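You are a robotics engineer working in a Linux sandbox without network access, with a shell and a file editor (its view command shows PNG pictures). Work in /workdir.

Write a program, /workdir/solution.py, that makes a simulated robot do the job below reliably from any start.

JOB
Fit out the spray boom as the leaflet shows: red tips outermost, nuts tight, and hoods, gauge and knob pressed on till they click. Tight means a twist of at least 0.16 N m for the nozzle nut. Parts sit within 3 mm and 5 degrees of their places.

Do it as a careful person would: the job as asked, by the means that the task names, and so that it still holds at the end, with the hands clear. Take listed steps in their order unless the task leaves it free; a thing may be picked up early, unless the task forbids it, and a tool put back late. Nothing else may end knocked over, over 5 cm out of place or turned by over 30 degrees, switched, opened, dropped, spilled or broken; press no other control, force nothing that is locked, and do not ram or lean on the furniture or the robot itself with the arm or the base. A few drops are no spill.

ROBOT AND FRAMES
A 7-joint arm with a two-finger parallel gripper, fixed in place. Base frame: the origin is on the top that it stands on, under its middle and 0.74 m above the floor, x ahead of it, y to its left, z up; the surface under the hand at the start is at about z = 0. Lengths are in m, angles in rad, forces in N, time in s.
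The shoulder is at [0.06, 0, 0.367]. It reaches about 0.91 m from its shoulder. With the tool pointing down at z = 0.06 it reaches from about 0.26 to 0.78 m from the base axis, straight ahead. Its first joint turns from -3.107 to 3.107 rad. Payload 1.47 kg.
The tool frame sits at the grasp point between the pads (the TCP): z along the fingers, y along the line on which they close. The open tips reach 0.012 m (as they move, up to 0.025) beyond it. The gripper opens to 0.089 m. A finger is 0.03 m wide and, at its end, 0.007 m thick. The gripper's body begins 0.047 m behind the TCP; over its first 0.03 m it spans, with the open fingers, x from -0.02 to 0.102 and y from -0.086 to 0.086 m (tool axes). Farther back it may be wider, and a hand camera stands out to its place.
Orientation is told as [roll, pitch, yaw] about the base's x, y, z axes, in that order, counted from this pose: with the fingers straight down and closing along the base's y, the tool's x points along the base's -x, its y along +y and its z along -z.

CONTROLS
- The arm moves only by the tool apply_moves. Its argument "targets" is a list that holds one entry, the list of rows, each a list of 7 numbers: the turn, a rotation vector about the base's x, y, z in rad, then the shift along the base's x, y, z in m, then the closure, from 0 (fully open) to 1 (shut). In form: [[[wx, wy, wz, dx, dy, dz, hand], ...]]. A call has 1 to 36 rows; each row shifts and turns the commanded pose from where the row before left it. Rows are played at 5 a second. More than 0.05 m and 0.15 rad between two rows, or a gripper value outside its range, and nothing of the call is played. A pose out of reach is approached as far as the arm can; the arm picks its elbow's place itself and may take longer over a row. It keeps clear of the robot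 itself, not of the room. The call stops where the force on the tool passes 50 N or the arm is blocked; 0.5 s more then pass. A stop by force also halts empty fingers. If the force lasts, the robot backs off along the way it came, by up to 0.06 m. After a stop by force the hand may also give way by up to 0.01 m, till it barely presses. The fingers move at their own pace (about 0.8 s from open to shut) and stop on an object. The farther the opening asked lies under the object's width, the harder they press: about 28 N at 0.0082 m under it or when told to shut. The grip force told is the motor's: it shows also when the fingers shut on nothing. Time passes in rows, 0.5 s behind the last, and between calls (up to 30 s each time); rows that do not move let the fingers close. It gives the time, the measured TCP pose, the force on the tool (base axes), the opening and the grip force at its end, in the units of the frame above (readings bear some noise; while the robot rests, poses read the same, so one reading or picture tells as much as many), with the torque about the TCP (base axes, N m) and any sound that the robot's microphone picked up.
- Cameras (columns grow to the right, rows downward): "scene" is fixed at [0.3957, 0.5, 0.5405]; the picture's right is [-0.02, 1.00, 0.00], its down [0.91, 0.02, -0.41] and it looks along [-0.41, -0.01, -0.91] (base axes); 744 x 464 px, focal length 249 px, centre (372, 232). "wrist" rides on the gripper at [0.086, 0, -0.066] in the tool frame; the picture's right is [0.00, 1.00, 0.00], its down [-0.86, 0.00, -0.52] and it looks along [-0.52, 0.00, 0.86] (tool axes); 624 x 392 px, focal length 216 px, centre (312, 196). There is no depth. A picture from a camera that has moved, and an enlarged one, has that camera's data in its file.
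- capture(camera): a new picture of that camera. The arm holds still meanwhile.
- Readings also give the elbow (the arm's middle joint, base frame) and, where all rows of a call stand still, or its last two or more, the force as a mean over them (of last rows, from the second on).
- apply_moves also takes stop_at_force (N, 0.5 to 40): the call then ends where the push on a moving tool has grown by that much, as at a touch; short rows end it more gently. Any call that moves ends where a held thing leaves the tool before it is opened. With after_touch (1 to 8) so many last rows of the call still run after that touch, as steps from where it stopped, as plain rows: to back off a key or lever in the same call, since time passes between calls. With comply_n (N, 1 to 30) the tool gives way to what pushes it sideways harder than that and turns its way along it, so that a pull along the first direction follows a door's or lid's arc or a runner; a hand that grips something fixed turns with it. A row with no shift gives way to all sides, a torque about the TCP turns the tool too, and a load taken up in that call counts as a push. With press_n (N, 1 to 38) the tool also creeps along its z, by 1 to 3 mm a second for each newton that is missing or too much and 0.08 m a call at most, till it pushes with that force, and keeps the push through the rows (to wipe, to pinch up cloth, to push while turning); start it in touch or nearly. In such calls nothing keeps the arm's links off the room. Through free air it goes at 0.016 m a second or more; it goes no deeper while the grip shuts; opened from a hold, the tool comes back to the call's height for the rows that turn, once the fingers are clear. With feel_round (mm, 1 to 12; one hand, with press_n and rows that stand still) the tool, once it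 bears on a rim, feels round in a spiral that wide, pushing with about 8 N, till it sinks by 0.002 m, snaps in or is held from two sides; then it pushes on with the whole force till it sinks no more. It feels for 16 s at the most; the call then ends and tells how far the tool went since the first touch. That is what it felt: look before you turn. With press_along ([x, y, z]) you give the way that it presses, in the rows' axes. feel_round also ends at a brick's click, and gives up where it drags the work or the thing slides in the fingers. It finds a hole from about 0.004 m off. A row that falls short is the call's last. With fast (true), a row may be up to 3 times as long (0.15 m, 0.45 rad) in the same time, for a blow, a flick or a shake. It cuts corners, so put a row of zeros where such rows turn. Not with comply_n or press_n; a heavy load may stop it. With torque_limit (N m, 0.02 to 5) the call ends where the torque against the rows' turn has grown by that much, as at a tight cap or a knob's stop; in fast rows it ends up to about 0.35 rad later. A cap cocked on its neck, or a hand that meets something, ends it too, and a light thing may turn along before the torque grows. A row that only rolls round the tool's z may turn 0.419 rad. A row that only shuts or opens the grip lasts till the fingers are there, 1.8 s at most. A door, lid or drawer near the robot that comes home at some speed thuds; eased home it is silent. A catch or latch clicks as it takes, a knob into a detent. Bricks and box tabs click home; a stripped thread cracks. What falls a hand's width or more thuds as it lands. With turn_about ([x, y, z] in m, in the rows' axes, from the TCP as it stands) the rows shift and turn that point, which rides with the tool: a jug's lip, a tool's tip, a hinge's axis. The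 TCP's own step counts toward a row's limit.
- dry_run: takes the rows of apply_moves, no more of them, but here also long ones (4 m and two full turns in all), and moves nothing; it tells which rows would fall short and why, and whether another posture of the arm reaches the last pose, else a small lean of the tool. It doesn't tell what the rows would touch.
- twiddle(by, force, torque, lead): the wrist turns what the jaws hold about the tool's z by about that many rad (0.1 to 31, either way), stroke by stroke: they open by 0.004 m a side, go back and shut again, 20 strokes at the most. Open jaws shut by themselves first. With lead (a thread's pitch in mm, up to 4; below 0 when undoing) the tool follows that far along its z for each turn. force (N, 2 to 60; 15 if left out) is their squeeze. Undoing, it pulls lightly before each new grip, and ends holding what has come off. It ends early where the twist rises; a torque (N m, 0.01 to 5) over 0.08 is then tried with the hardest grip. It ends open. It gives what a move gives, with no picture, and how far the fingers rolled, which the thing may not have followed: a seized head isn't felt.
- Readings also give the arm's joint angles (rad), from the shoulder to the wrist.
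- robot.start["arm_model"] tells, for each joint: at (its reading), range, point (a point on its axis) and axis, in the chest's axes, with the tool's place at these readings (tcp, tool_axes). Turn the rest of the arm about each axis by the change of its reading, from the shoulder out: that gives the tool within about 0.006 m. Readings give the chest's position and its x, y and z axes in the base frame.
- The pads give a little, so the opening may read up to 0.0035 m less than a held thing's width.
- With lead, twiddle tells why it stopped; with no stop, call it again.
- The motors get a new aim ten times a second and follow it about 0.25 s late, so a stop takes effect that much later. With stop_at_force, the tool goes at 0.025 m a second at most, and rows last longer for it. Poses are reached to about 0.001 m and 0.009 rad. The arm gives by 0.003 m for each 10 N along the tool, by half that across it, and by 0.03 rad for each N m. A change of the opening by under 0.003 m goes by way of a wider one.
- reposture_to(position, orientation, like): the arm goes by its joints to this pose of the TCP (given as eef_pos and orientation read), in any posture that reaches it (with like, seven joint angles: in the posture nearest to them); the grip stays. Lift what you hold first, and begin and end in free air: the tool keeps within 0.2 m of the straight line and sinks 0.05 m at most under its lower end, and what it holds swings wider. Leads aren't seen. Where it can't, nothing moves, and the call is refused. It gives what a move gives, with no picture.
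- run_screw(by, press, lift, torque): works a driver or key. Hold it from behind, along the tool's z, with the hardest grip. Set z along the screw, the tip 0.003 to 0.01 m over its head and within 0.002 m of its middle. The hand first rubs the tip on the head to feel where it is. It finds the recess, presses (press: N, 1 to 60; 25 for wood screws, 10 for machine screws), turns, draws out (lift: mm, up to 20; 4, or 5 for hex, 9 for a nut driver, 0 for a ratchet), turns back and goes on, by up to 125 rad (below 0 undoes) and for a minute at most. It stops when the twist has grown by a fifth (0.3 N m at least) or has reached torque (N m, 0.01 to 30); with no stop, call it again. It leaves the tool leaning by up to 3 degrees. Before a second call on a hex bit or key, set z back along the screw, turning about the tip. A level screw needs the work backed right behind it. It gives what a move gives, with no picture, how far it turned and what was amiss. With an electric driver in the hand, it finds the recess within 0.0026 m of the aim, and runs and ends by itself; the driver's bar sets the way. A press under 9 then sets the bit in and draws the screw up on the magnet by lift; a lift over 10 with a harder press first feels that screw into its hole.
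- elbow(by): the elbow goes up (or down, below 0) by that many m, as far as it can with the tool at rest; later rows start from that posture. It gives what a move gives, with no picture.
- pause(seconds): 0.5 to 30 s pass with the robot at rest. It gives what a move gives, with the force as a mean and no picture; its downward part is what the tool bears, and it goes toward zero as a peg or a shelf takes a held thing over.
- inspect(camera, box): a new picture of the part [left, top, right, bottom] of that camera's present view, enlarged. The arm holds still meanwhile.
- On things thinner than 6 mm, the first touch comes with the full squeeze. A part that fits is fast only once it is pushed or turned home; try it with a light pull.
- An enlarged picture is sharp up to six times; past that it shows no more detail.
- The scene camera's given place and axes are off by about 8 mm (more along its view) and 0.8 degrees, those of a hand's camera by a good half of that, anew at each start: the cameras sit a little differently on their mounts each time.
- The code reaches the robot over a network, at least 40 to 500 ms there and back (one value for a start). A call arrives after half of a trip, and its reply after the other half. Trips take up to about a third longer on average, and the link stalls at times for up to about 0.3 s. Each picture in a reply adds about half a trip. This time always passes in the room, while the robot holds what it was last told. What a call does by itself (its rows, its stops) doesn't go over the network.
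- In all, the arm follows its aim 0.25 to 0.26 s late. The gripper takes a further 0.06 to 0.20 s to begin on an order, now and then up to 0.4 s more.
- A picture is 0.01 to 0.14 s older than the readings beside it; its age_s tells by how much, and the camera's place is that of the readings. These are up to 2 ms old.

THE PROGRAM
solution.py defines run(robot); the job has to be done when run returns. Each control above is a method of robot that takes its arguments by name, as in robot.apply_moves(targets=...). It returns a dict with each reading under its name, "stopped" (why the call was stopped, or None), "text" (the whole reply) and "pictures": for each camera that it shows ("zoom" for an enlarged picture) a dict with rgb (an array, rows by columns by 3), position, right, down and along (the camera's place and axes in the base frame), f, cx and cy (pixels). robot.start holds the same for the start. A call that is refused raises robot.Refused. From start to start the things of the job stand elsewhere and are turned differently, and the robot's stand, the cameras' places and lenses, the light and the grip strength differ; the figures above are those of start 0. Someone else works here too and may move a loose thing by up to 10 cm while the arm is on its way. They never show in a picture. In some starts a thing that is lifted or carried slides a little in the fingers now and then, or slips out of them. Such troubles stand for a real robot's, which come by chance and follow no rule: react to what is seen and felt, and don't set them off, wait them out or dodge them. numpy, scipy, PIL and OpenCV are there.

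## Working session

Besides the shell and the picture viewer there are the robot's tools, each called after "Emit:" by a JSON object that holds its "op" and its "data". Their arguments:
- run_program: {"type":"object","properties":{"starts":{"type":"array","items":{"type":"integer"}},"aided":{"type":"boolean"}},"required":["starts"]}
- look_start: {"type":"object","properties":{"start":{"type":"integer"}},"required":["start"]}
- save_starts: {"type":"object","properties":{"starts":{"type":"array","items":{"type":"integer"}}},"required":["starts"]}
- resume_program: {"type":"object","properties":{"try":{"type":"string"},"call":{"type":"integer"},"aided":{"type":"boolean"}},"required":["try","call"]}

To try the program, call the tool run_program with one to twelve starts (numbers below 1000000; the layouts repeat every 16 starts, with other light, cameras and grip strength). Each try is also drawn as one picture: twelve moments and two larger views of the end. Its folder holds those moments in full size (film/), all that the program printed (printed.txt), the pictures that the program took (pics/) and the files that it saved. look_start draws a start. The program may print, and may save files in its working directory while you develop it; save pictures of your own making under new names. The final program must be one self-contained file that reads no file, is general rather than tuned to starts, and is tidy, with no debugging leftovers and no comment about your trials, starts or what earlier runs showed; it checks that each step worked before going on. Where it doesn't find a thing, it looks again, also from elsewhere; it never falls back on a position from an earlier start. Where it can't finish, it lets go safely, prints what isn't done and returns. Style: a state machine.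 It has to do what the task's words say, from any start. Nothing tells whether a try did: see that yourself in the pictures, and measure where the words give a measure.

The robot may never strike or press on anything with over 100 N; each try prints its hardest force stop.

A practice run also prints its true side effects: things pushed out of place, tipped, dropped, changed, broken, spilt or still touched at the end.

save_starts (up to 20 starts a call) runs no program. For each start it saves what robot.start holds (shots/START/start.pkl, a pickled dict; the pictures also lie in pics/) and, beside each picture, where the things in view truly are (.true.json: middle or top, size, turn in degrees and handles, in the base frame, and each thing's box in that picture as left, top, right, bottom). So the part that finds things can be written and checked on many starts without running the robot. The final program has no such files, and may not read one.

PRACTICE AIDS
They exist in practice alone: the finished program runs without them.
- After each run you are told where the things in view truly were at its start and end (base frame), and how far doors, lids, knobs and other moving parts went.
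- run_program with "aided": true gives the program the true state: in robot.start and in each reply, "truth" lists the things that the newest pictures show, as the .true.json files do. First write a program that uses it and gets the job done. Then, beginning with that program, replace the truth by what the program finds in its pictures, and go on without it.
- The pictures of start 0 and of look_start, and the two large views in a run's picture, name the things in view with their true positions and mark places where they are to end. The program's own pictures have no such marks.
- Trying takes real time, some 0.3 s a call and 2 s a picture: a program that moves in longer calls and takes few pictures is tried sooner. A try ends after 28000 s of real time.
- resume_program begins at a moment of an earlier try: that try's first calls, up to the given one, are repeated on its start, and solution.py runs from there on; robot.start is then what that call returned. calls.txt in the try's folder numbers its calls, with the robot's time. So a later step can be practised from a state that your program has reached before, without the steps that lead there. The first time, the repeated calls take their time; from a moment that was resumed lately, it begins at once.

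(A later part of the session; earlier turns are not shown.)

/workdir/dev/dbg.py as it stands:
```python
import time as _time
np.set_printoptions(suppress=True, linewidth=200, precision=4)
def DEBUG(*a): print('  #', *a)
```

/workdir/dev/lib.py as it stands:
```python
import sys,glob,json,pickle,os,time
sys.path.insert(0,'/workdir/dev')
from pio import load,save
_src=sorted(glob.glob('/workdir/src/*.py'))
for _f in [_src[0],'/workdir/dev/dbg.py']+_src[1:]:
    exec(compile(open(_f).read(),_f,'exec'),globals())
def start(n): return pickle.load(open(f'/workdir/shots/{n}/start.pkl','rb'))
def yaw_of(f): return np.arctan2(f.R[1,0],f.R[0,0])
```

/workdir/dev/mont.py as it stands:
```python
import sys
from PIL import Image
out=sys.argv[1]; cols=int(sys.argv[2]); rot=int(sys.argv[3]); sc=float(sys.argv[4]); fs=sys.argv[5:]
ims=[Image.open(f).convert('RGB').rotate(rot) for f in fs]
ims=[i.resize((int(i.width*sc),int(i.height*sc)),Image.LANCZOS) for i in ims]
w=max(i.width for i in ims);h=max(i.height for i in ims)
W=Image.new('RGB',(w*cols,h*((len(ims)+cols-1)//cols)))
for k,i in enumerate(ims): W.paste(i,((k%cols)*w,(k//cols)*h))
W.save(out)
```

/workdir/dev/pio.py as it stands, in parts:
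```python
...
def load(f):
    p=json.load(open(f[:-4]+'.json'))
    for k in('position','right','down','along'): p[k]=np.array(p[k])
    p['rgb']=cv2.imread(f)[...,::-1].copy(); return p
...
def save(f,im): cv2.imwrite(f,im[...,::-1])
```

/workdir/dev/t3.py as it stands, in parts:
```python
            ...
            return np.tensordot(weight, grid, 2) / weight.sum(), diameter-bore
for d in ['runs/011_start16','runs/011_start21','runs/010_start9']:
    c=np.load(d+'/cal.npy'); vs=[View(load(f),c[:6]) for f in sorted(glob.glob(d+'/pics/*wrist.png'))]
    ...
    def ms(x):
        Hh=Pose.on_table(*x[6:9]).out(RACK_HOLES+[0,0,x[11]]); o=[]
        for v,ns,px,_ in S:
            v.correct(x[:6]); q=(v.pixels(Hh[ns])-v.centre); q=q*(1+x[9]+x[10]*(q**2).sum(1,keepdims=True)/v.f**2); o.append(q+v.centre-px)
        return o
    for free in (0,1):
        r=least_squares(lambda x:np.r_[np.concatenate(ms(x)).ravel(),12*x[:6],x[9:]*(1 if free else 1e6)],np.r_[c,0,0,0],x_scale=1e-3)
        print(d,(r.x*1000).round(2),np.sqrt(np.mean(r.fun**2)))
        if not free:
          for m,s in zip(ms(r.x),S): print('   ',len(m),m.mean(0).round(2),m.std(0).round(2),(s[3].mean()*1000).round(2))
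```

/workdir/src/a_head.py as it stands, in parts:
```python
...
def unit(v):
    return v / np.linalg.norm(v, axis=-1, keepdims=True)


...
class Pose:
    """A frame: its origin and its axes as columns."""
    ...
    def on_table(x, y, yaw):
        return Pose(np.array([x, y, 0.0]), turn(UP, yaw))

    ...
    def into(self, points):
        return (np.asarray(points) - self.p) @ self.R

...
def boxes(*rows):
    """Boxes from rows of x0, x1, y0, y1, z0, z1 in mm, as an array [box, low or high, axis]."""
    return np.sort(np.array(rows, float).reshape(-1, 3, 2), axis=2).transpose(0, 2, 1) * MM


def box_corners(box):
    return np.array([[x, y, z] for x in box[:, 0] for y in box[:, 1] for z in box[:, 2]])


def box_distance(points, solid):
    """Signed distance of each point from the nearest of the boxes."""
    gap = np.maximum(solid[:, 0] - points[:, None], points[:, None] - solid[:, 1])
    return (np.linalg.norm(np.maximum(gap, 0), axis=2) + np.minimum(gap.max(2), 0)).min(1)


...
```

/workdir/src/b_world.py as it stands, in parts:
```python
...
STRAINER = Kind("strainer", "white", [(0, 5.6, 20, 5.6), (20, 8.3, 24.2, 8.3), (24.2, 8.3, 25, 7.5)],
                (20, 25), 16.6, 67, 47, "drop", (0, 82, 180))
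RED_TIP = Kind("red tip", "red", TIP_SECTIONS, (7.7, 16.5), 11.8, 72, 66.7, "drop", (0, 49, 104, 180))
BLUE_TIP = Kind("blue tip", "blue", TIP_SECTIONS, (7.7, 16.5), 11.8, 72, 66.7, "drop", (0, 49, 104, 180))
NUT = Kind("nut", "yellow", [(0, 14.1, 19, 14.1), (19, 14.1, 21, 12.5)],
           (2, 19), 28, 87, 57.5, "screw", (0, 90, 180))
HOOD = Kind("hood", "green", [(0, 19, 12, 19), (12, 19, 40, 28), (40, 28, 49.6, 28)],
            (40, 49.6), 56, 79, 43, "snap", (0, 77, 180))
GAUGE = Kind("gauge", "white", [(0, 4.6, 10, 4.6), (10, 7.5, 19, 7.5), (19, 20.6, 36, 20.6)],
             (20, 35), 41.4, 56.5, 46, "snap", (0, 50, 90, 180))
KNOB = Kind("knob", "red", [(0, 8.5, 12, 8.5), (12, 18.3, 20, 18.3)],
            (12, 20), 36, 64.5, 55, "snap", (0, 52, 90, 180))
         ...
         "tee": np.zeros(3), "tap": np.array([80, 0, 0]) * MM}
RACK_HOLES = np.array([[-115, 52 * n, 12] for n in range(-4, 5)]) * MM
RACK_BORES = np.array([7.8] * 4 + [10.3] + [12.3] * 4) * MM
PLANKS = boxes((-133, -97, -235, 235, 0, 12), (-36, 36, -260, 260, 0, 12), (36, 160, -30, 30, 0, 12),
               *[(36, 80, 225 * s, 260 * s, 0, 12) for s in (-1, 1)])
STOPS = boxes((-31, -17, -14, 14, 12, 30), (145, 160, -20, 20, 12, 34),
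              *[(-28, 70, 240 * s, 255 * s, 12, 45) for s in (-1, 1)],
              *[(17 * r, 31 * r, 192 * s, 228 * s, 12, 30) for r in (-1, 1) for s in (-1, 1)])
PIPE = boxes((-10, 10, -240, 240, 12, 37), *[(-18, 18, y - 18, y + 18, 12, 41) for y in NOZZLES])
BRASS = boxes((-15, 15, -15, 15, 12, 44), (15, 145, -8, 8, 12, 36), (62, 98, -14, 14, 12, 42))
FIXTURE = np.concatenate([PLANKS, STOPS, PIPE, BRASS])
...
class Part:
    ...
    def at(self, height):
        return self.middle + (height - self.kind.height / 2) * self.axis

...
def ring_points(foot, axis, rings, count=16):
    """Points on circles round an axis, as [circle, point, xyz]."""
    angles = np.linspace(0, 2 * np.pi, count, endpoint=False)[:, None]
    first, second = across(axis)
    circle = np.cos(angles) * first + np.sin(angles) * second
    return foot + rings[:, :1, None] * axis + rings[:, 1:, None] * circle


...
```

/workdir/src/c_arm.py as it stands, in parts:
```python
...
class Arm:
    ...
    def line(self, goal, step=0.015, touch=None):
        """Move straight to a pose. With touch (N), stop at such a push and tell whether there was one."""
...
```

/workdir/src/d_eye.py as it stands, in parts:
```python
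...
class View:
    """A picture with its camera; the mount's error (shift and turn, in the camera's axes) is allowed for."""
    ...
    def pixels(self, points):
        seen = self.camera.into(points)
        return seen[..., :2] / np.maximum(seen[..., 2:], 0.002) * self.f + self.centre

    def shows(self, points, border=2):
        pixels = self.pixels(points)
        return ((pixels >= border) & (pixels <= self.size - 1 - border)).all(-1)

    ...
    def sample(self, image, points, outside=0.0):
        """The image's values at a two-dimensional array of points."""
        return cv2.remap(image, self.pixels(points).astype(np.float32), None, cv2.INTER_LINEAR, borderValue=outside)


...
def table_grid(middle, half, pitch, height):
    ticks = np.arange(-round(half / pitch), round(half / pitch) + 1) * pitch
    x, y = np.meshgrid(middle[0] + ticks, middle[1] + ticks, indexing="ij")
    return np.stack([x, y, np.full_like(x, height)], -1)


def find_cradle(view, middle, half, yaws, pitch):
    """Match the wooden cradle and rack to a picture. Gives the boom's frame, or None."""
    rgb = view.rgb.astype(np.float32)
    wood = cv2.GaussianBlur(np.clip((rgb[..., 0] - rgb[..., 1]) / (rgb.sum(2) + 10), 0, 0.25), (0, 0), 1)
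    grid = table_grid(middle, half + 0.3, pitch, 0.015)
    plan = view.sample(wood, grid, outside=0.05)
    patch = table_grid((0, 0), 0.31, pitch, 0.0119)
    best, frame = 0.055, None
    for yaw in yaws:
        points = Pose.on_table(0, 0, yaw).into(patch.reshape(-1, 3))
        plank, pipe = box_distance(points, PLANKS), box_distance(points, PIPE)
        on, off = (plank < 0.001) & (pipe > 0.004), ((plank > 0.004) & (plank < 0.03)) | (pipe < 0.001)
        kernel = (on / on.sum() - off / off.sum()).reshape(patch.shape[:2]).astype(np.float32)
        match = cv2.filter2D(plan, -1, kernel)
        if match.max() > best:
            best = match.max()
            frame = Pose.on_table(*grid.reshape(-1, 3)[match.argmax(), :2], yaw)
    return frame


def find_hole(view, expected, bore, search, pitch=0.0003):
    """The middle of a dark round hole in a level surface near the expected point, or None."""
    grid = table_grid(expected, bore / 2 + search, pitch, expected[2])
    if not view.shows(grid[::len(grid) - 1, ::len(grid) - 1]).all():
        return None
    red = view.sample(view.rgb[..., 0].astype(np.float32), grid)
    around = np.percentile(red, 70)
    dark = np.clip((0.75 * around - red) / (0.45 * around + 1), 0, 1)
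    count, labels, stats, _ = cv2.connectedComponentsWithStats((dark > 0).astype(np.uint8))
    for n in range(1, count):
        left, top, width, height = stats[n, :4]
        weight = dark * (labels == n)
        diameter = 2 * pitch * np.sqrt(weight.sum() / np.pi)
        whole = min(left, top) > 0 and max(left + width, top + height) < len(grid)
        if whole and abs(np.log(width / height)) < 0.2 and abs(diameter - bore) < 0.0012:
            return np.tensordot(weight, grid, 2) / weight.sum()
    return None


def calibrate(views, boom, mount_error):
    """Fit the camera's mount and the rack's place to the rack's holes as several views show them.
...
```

```bash
cd /workdir && python - <<'EOF'
s=open('dev/t3.py').read()
s=s.replace("for d in ['runs/011_start16','runs/011_start21','runs/010_start9']:","for d in [x[:-8] for x in sorted(glob.glob('runs/01[01]_*/cal.npy'))]:")
s=s.replace("RACK_HOLES+[0,0,x[11]]","RACK_HOLES*[1,1+x[9],1]+[0,0,x[11]]").replace("q=q*(1+x[9]+x[10]*(q**2).sum(1,keepdims=True)/v.f**2); ","q=q*(1+x[10]);")
s=s.replace("for free in (0,1)","for free in (1,)").replace("if not free:","if d[-2:]=='21':")
open('dev/t3.py','w').write(s)
EOF
python dev/t3.py
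```

```text
runs/010_start4 [   -3.21    -2.98    -2.17    -5.4      0.38    -1.65   279.66  -280.42 -1571.17    -0.46     1.32     0.77] 0.11402715169908201
runs/010_start9 [   1.13    1.59   -3.08    2.06  -10.81   10.32  396.06   70.46 -785.86   -0.11    0.65    0.78] 0.10935894325534191
runs/011_start16 [  1.65   2.     7.16   1.33  -0.84  -6.68 330.77 279.75  -0.11  -0.01  -1.4    0.72] 0.08105761787996515
runs/011_start17 [  -0.27   -1.72   -0.93   -4.09    5.3     0.22  360.81  -34.4  -785.57   -0.17   -0.02    0.68] 0.08229726924118078
runs/011_start18 [   1.39   -6.49    5.46    0.63   -2.32   -3.37  431.17   34.23 -785.55    0.48    1.18    0.61] 0.1140535089843557
runs/011_start21 [  -1.03    1.98    0.58    1.71   -4.37    2.82  395.95  -69.9  -785.71    0.32   -2.71    0.72] 0.10250671442073052
    4 [0.02 0.11] [0.02 0.03] 0.17
    8 [-0.05 -0.  ] [0.07 0.04] -0.02
    5 [0.03 0.02] [0.05 0.02] 0.26
    7 [ 0.05 -0.05] [0.11 0.03] 0.23
    8 [ 0.01 -0.05] [0.08 0.09] 0.25
    8 [-0.08  0.14] [0.05 0.08] 0.25
    8 [-0.12 -0.14] [0.06 0.04] 0.16
    4 [ 0.2 -0.1] [0.02 0.03] 0.05
    6 [0.16 0.  ] [0.03 0.03] 0.04
    9 [-0.14  0.05] [0.03 0.05] 0.01
    9 [ 0.07 -0.01] [0.08 0.05] 0.0
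    5 [0.07 0.06] [0.09 0.05] -0.15
    3 [-0.05  0.03] [0.07 0.06] -0.02
runs/011_start22 [  -5.51   -0.47    1.08  -12.85   -8.37    2.05  360.52 -105.27 -785.     -0.57    0.26    0.4 ] 0.11776364474185456
runs/011_start24 [ -2.71   0.21  -1.24   1.77  -4.81  -0.59 279.76 280.25  -0.48   0.08  -2.18   0.47] 0.10913533956649424
runs/011_start26 [  1.8   -1.61  -1.34   3.27  -0.84  -4.71 330.76 181.03  -0.13   0.15  -2.53   1.01] 0.11141836109327521
runs/011_start27 [  2.86   4.81  -7.13   7.58   3.66   3.33 330.25 230.67  -0.58  -0.48  -0.1    0.77] 0.12192106332423581
runs/011_start30 [  -4.81   -1.39    5.41    0.51    2.95   -5.28  359.86 -105.33 -785.29    0.57    2.27    0.48] 0.11308959380411919
```

```bash
cd /workdir && cat >> dev/lib.py <<'EOF'
NAMES={'gauze strainer':STRAINER,'red spray tip':RED_TIP,'blue spray tip':BLUE_TIP,'nozzle nut':NUT,'drift hood':HOOD,'pressure gauge':GAUGE}
def truth(n):
    out=[]
    for d in os.listdir('/workdir/shots'):
        if int(d)%16!=n%16: continue
        for f in glob.glob(f'/workdir/shots/{d}/pics/*.true.json'):
            for t in json.load(open(f))['things']:
                k=NAMES.get(t['name'],KNOB if 'knob' in t['name'] else None)
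                if k and not any(p.kind is k and np.linalg.norm(p.middle-t['centre'])<.004 for p in out):
                    p=Part(k,np.array(t['centre'])); p.t=t; out.append(p)
    return out
def survey(d):
    c=np.load(d+'/cal.npy'); return [View(load(f),c[:6]) for f in sorted(glob.glob(d+'/pics/*wrist.png'))],Pose.on_table(*c[6:]),c[:6]
SURVEYS={int(x[:-8].split('start')[1]):x[:-8] for x in sorted(glob.glob('/workdir/runs/01[01]_*/cal.npy'))}
EOF
python - <<'EOF'
import re
s=open('/workdir/src/b_world.py').read()
s=s.replace("[[-115, 52 * n, 12] for","[[-115, 52 * n, 12.7] for")
open('/workdir/src/b_world.py','w').write(s)
s=open('/workdir/src/d_eye.py').read()
s=s.replace("abs(np.log(width / height)) < 0.2 and abs(diameter - bore) < 0.0012","abs(np.log(width / height)) < 0.22 and -0.0028 < diameter - bore < 0.0012")
a=s.index('def find_cradle'); b=s.index('def find_hole')
s=s[:a]+'''def find_cradle(view, middle, half, yaws, pitch):
    """Match the wooden cradle and rack to a picture. Gives the boom's frame and how clear the match is."""
    logs = np.log(cv2.GaussianBlur(view.rgb.astype(np.float32), (0, 0), 0.8) + 12)
    wood = np.clip(logs[..., 0] - logs[..., 1], 0, 0.6)
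    grid = table_grid(middle, half + 0.3, pitch, 0.015)
    plan = view.sample(wood, grid, outside=float(np.median(wood)))
    patch = table_grid((0, 0), 0.31, pitch, 0.0119)

    def mean(image, where):
        return cv2.filter2D(image, -1, (where / where.sum()).reshape(patch.shape[:2]).astype(np.float32))

    best, frame = -np.inf, None
    for yaw in yaws:
        points = Pose.on_table(0, 0, yaw).into(patch.reshape(-1, 3))
        plank, pipe = box_distance(points, PLANKS), box_distance(points, PIPE)
        on, off = (plank < 0.001) & (pipe > 0.012), (plank > 0.004) & (plank < 0.04)
        spread = sum(mean(plan ** 2, where) - mean(plan, where) ** 2 for where in (on, off))
        match = (mean(plan, on) - mean(plan, off)) / np.sqrt(spread + 0.01)
        if match.max() > best:
            best, frame = match.max(), Pose.on_table(*grid.reshape(-1, 3)[match.argmax(), :2], yaw)
    return frame, best


'''+s[b:]
open('/workdir/src/d_eye.py','w').write(s)
EOF
cat > dev/t4.py <<'EOF'
from lib import *
print([len(truth(n)) for n in range(16)])
for n,d in SURVEYS.items():
    vs,boom,me=survey(d)
    b,sc=find_cradle(vs[1],boom.p+[.02,-.02,0],0.07,yaw_of(boom)+.03+np.radians(np.arange(-6,6.1,1)),0.003)
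    print(n,round(sc,2),((b.p-boom.p)*1000).round(1),round(yaw_of(b)-yaw_of(boom),3),[round(find_cradle(v,boom.p+[.25,-.2,0],0.07,yaw_of(boom)+1+np.radians(np.arange(-6,6.1,3)),0.003)[1],2) for v in vs[1:4]])
    calibrate(vs[1:6],b,np.zeros(6))
    me,b,_=calibrate(vs,boom,me)
    np.save(d+'/cal.npy',np.r_[me,b.p[:2],yaw_of(b)])
EOF
python dev/t4.py
```

```text
[17, 18, 16, 18, 17, 16, 17, 17, 16, 16, 17, 17, 16, 16, 16, 16]
4 1.07 [2. 1. 0.] -0.005 [np.float32(0.23), np.float32(0.2), np.float32(0.22)]
  # calibrate [   -3.18    -2.83    -1.86    -4.87     0.67    -2.56   279.67  -280.53 -1570.18] [(7, 0.12), (4, 0.03), (7, 0.08), (6, 0.06), (8, 0.05)]
  # calibrate [   -3.16    -2.94    -1.8     -5.27     0.41    -1.95   279.66  -280.46 -1570.65] [(3, 0.16), (7, 0.11), (4, 0.02), (7, 0.05), (6, 0.03), (8, 0.07), (7, 0.04), (4, 0.17), (5, 0.04), (8, 0.04), (6, 0.07), (3, 0.31), (2, 0.12)]
9 0.94 [-1. -2.  0.] -0.005 [np.float32(0.25), np.float32(0.23), np.float32(0.22)]
  # calibrate [   1.35    1.66   -2.92    2.43  -12.01   11.09  395.91   70.48 -787.02] [(7, 0.06), (7, 0.07), (8, 0.05), (5, 0.09), (8, 0.04)]
  # calibrate [   1.06    1.6    -2.84    2.22  -10.65   10.26  396.02   70.45 -785.77] [(9, 0.11), (7, 0.05), (7, 0.14), (8, 0.07), (5, 0.1), (9, 0.12), (7, 0.13), (5, 0.05), (7, 0.05), (9, 0.04), (6, 0.07), (3, 0.04)]
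16 1.57 [2. 1. 0.] -0.005 [np.float32(0.25), np.float32(0.22), np.float32(0.26)]
  # calibrate [  1.73   2.15   6.9    1.99  -1.2   -6.2  330.72 279.68  -0.59] [(9, 0.04), (5, 0.08), (7, 0.03), (8, 0.05), (8, 0.04)]
  # calibrate [  1.72   2.05   6.86   1.53  -1.12  -6.63 330.77 279.74  -0.15] [(9, 0.05), (5, 0.11), (7, 0.03), (8, 0.08), (8, 0.05), (8, 0.06), (5, 0.09), (5, 0.06), (3, 0.03), (3, 0.12)]
17 1.13 [2. 1. 0.] -0.005 [np.float32(0.27), np.float32(0.22), np.float32(0.22)]
  # calibrate [  -0.33   -1.81   -1.07   -4.64    4.95    2.53  360.5   -34.43 -787.74] [(8, 0.03), (5, 0.09), (8, 0.06), (5, 0.07), (8, 0.04)]
  # calibrate [  -0.29   -1.7    -0.95   -4.05    5.34    0.1   360.79  -34.42 -785.5 ] [(3, 0.05), (8, 0.04), (5, 0.07), (8, 0.12), (5, 0.08), (8, 0.06), (8, 0.13), (5, 0.08), (7, 0.04), (8, 0.04), (8, 0.06), (6, 0.04)]
18 1.05 [-1. -2.  0.] -0.005 [np.float32(0.27), np.float32(0.25), np.float32(0.21)]
  # calibrate [   1.37   -6.3     5.69    1.15   -1.2    -6.76  431.67   34.33 -782.06] [(7, 0.15), (5, 0.02), (8, 0.06), (8, 0.03), (7, 0.03)]
  # calibrate [   1.46   -6.46    5.69    0.71   -2.42   -3.52  431.2    34.22 -785.5 ] [(5, 0.16), (7, 0.12), (5, 0.04), (8, 0.07), (7, 0.1), (7, 0.05), (7, 0.09), (5, 0.06), (7, 0.04), (3, 0.17), (9, 0.06)]
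21 1.03 [-1. -2.  0.] -0.005 [np.float32(0.26), np.float32(0.22), np.float32(0.26)]
  # calibrate [  -0.83    1.89    0.05    1.41   -5.47    3.7   395.74  -69.9  -787.13] [(8, 0.06), (5, 0.05), (8, 0.06), (8, 0.06), (8, 0.05)]
  # calibrate [  -0.96    1.79   -0.11    1.06   -4.58    2.8   395.94  -69.95 -786.  ] [(4, 0.02), (8, 0.06), (5, 0.06), (8, 0.06), (8, 0.08), (8, 0.15), (8, 0.19), (5, 0.1), (7, 0.07), (9, 0.09), (9, 0.06), (6, 0.09), (4, 0.06)]
22 0.98 [2. 1. 0.] -0.005 [np.float32(0.26), np.float32(0.22), np.float32(0.28)]
  # calibrate [  -6.1    -0.56    0.83  -13.46   -6.05    2.09  360.47 -105.37 -784.81] [(9, 0.04), (5, 0.07), (7, 0.05), (8, 0.08), (9, 0.05)]
  # calibrate [  -5.48   -0.52    0.79  -13.29   -8.38    1.96  360.52 -105.31 -784.94] [(6, 0.09), (9, 0.07), (5, 0.17), (7, 0.06), (8, 0.09), (9, 0.04), (8, 0.05), (5, 0.03), (7, 0.07), (9, 0.06), (6, 0.12), (3, 0.06)]
24 1.17 [ 2. -2.  0.] -0.005 [np.float32(0.24), np.float32(0.25), np.float32(0.24)]
  # calibrate [ -2.8    0.62  -1.85   3.14  -4.02  -3.19 279.92 280.52   2.11] [(8, 0.03), (9, 0.02), (8, 0.13), (8, 0.1), (9, 0.05)]
  # calibrate [ -2.64   0.22  -2.01   1.58  -5.19  -0.43 279.74 280.32  -0.59] [(7, 0.04), (8, 0.09), (9, 0.05), (8, 0.06), (8, 0.18), (9, 0.05), (7, 0.16), (6, 0.04), (7, 0.17), (9, 0.05), (3, 0.03), (5, 0.06)]
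26 1.41 [2. 1. 0.] -0.005 [np.float32(0.25), np.float32(0.21), np.float32(0.23)]
  # calibrate [  1.89  -1.67  -1.64   3.25  -1.    -6.27 330.8  181.18   1.38] [(8, 0.06), (5, 0.04), (8, 0.14), (8, 0.05), (9, 0.05)]
  # calibrate [  1.92  -1.54  -1.82   3.69  -1.2   -4.57 330.78 181.01  -0.07] [(9, 0.05), (8, 0.14), (5, 0.08), (8, 0.09), (8, 0.09), (8, 0.07), (8, 0.07), (5, 0.05), (6, 0.15), (9, 0.05), (8, 0.03), (5, 0.06)]
27 1.1 [ 2. -2.  0.] -0.005 [np.float32(0.24), np.float32(0.22), np.float32(0.23)]
  # calibrate [  2.99   4.4   -7.25   6.07   3.01   4.18 330.21 230.42  -1.82] [(8, 0.04), (5, 0.07), (8, 0.04), (7, 0.11), (9, 0.05)]
  # calibrate [  2.77   4.86  -7.14   7.69   4.03   3.4  330.26 230.64  -0.56] [(9, 0.07), (8, 0.05), (5, 0.1), (8, 0.04), (7, 0.15), (9, 0.07), (8, 0.09), (6, 0.25), (6, 0.04), (8, 0.08), (4, 0.03), (5, 0.06), (4, 0.07)]
30 1.15 [-1. -2.  0.] -0.005 [np.float32(0.25), np.float32(0.21), np.float32(0.3)]
  # calibrate [  -4.8    -1.44    5.82    0.43    2.64   -3.79  359.79 -105.31 -786.86] [(9, 0.09), (5, 0.06), (6, 0.11), (8, 0.04), (9, 0.07)]
  # calibrate [  -4.91   -1.45    5.84    0.22    3.26   -5.36  359.9  -105.27 -785.05] [(2, 0.11), (9, 0.12), (5, 0.14), (7, 0.16), (8, 0.09), (9, 0.11), (8, 0.05), (5, 0.04), (6, 0.11), (9, 0.13), (6, 0.01), (3, 0.13)]
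```

```bash
cd /workdir && cat > dev/t5.py <<'EOF'
from lib import *
def sil(v,p,secs=None):
    m=np.zeros(v.rgb.shape[:2],np.uint8)
    R=v.pixels(ring_points(p.at(0),p.axis,p.kind.rings if secs is None else secs)).reshape(-1,32,2)
    for r in R: cv2.fillConvexPoly(m,cv2.convexHull((np.clip(r,-999,1999)*16).astype(np.int32)),1,shift=4)
    return m
def boxm(v,fr,B):
    m=np.zeros(v.rgb.shape[:2],np.uint8)
    for b in B: cv2.fillConvexPoly(m,cv2.convexHull(np.clip(v.pixels(fr.out(box_corners(b))),-3000,3000).astype(np.int32)),1)
    return m
cols={'strainer':(150,150,150),'red tip':(255,0,0),'blue tip':(0,0,255),'nut':(230,200,0),'hood':(0,160,0),'gauge':(0,0,0),'knob':(255,0,200),'table':(0,220,220),'wood':(140,70,20)}
tiles=[]
for n,d in SURVEYS.items():
    vs,boom,me=survey(d); P=truth(n); S={k:[] for k in cols}; T=[]
    for v in vs[1:]:
        g=boom.out(table_grid((-.05,0),.5,.01,0))[25:70]; ok=v.shows(g)&(v.pixels(g)[...,1]<235)
        t=v.sample(v.rgb,g)[ok]; med=np.median(t,0); T.append(med)
        f=lambda px:np.log(px+8.)-np.log(med+8.)
        for p in P:
            if v.shows(p.middle,10) and v.pixels(p.middle)[1]<225 and unit(v.camera.p-p.middle)[2]>.75:
                S[p.kind.name].append(f(v.rgb[cv2.erode(sil(v,p),np.ones((5,5)))>0]))
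        m=cv2.erode(boxm(v,boom,np.r_[PLANKS,STOPS]),np.ones((5,5)))&~cv2.dilate(boxm(v,boom,np.r_[PIPE,BRASS]*[1,1,1.7]),np.ones((5,5)))
        al=boxm(v,boom,FIXTURE*[1,1,1.7])
        for p in P: s_=cv2.dilate(sil(v,p),np.ones((7,7))); m&=~s_; al|=s_
        m[235:]=0;S['wood'].append(f(v.rgb[m>0]))
        if v in vs[2:5]:
            m=boxm(v,boom,boxes((-200,100,-300,300,0,0)))&~cv2.dilate(al,np.ones((5,5))); m[235:]=0; S['table'].append(f(v.rgb[m>0]))
    print(n,np.min(T,0),np.max(T,0))
    im=np.full((420,480,3),255,np.uint8)
    for a in np.arange(-2,2.1,.5):
        cv2.line(im,(int(180+a*150),0),(int(180+a*150),420),(220,220,220) if a else (120,120,120)); cv2.line(im,(0,int(240-a*150)),(480,int(240-a*150)),(220,220,220) if a else (120,120,120))
    for k in list(cols)[::-1]:
        if not S[k]: continue
        x=np.concatenate(S[k]); x=x[np.random.permutation(len(x))[:1500]]
        for a,b in zip(x[:,0]-x[:,1],x[:,1]-x[:,2]): cv2.circle(im,(int(180+a*150),int(240-b*150)),0,cols[k],1)
    cv2.putText(im,str(n),(5,20),0,.7,(0,0,0)); tiles.append(im)
tiles.append(tiles[0]*0)
save('v/a.png',np.vstack([np.hstack(tiles[i:i+4]) for i in (0,4,8)]))
EOF
python dev/t5.py
```

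```text
4 [115. 104.  87.] [138. 132. 116.]
9 [110.  99.  81.] [172. 162. 142.]
16 [151. 129.  96.] [185. 166. 136.]
17 [109.  96.  80.] [134. 123. 109.]
18 [89. 83. 59.] [161. 141. 110.]
21 [119. 104.  84.] [162. 148. 124.]
22 [111.5  94.   71. ] [153. 142. 119.]
24 [157. 132. 102.] [198. 186. 167.]
26 [117.  94.  74.] [142. 129. 114.]
27 [131. 117. 100.] [172. 165. 150.]
30 [147. 127. 102.] [169. 156. 136.]
```

View /workdir/v/a.png

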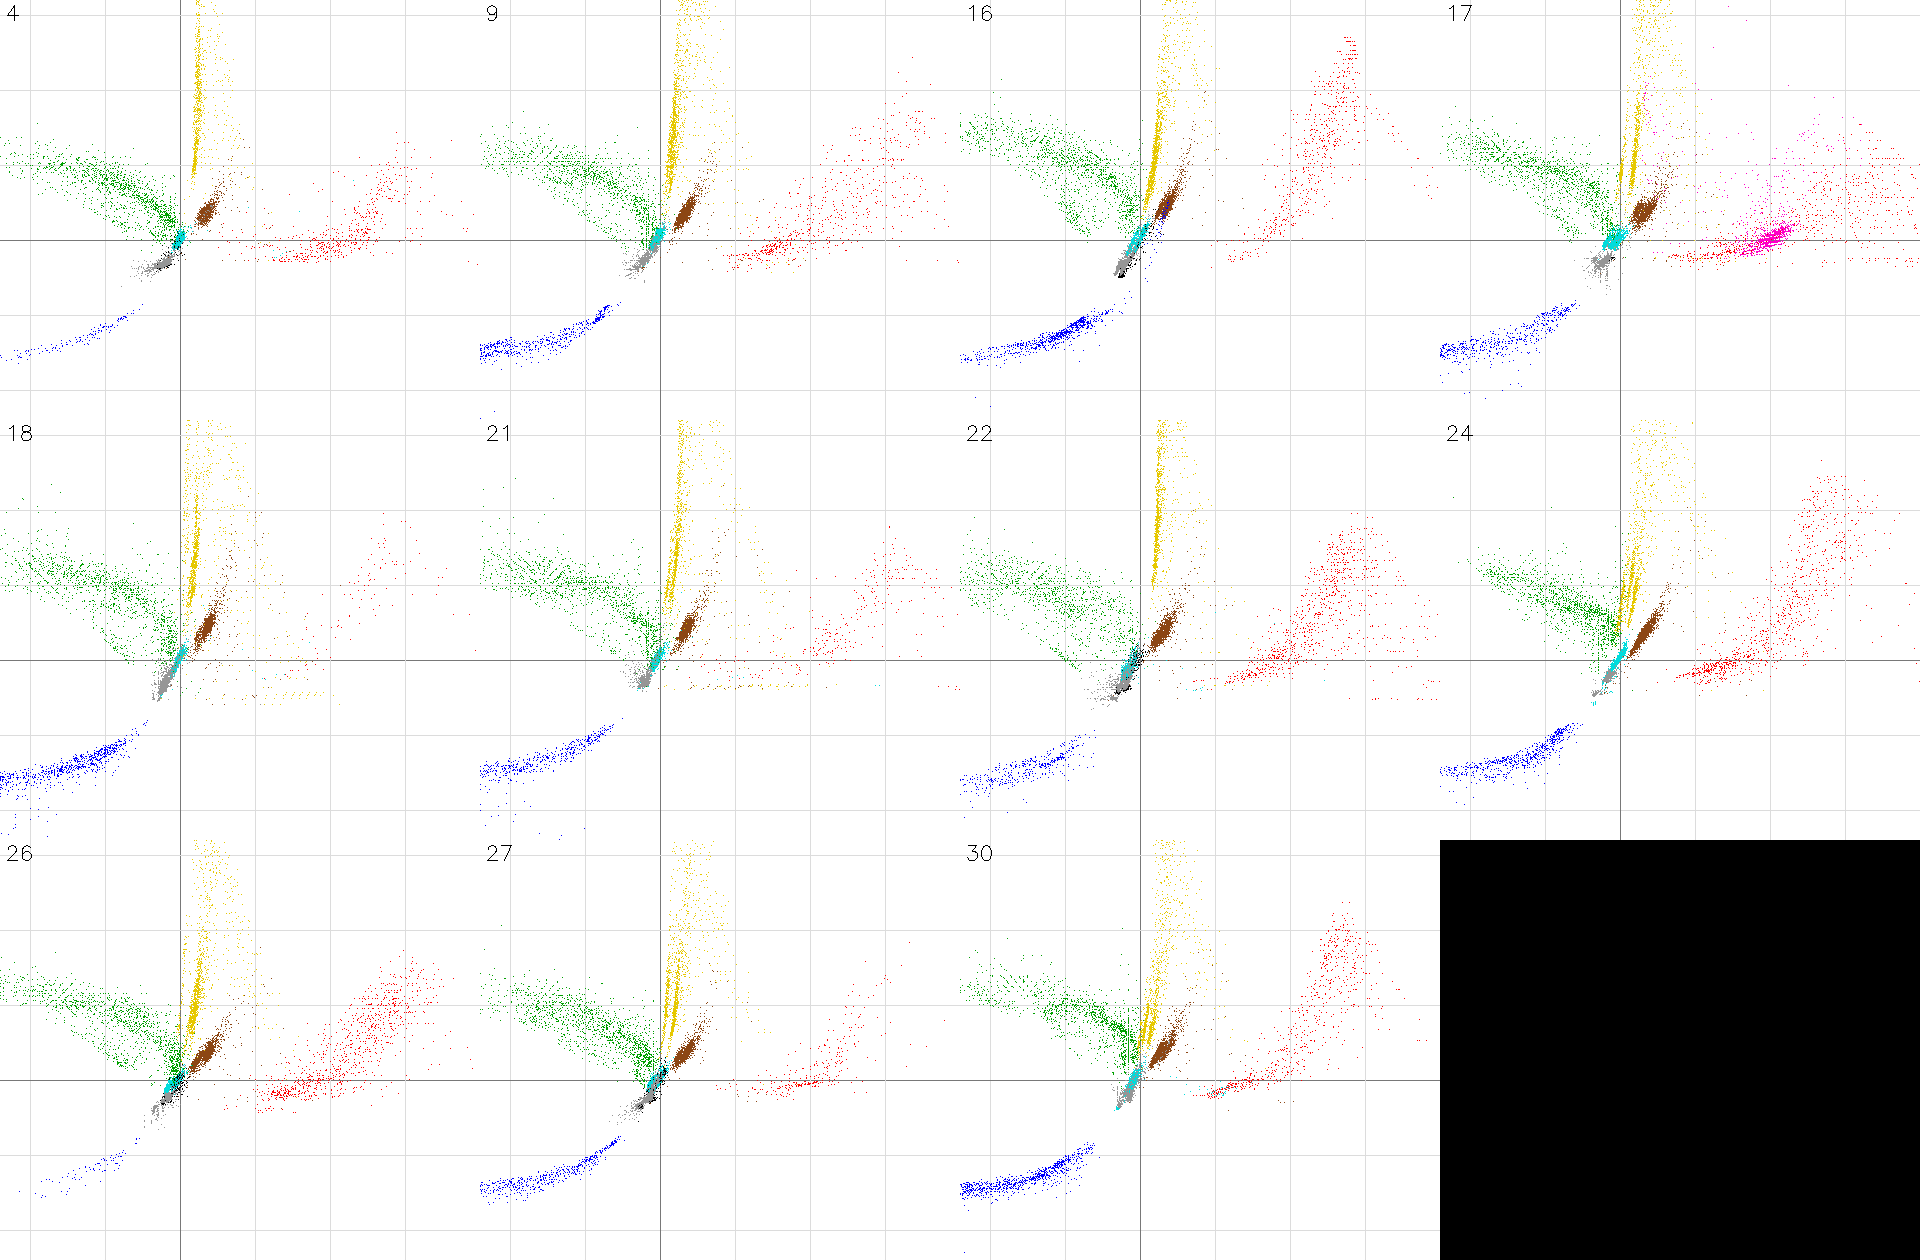

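```bash
cd /workdir && python dev/mont.py v/b.png 5 0 0.6 runs/008_start0/pics/*zoom*.png
```

```text
(no output)
```

View /workdir/v/b.png

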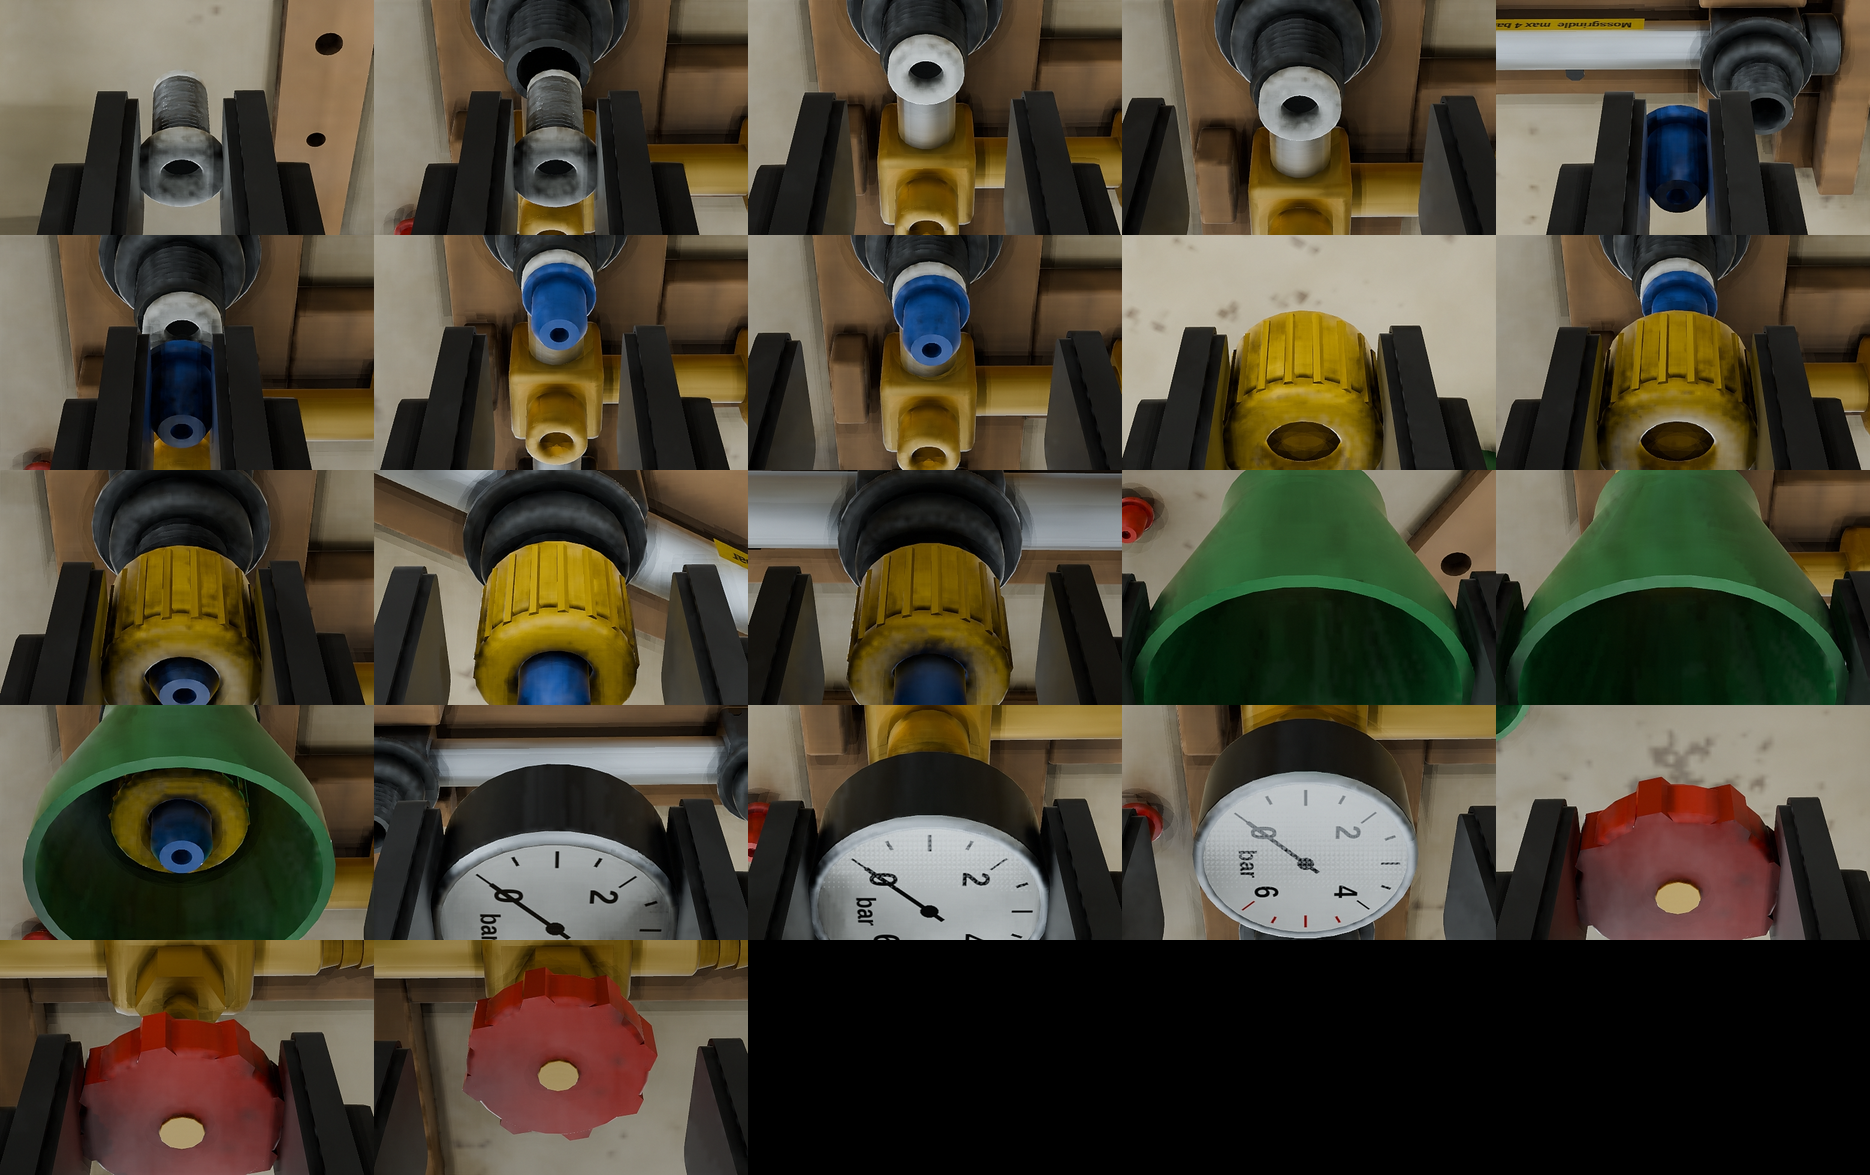

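```bash
cd /workdir && cat > dev/t6.py <<'EOF'
from lib import *
tiles=[]
for n,d in list(SURVEYS.items()):
    vs,boom,me=survey(d)
    g0=table_grid((0,0),.8,.0027,0)[110:470]; g=boom.out(g0); st=[]
    for v in vs:
        im=v.sample(v.rgb,g).astype('f'); px=v.pixels(g)
        ok=v.shows(g)&((px[...,1]<235)|(abs(px[...,0]-312)<80)); im[~ok]=np.nan; st.append(im)
    import warnings; warnings.simplefilter('ignore')
    im=np.nan_to_num(np.nanmedian(st,0)).astype('u1')
    for t in np.arange(-.8,.81,.1):
        c=int((t+.8)/.0027); cv2.line(im,(c,0),(c,8),(0,255,255)); cv2.line(im,(0,c-110),(8,c-110),(0,255,255) if abs(t)>.01 else (255,0,0))
    for p in truth(n):
        u=boom.into(p.middle); cv2.circle(im,(int((u[1]+.8)/.0027),int((u[0]+.8)/.0027)-110),9,(255,0,255))
    cv2.rectangle(im,(int(.15/.0027),int(.42/.0027)-110),(int(1.45/.0027),int(1.17/.0027)-110),(0,255,0))
    tiles.append(im)
save('v/a.png',np.vstack([np.hstack(tiles[i:i+3]) for i in (0,3,6)]))
EOF
python dev/t6.py
```

```text
(no output)
```

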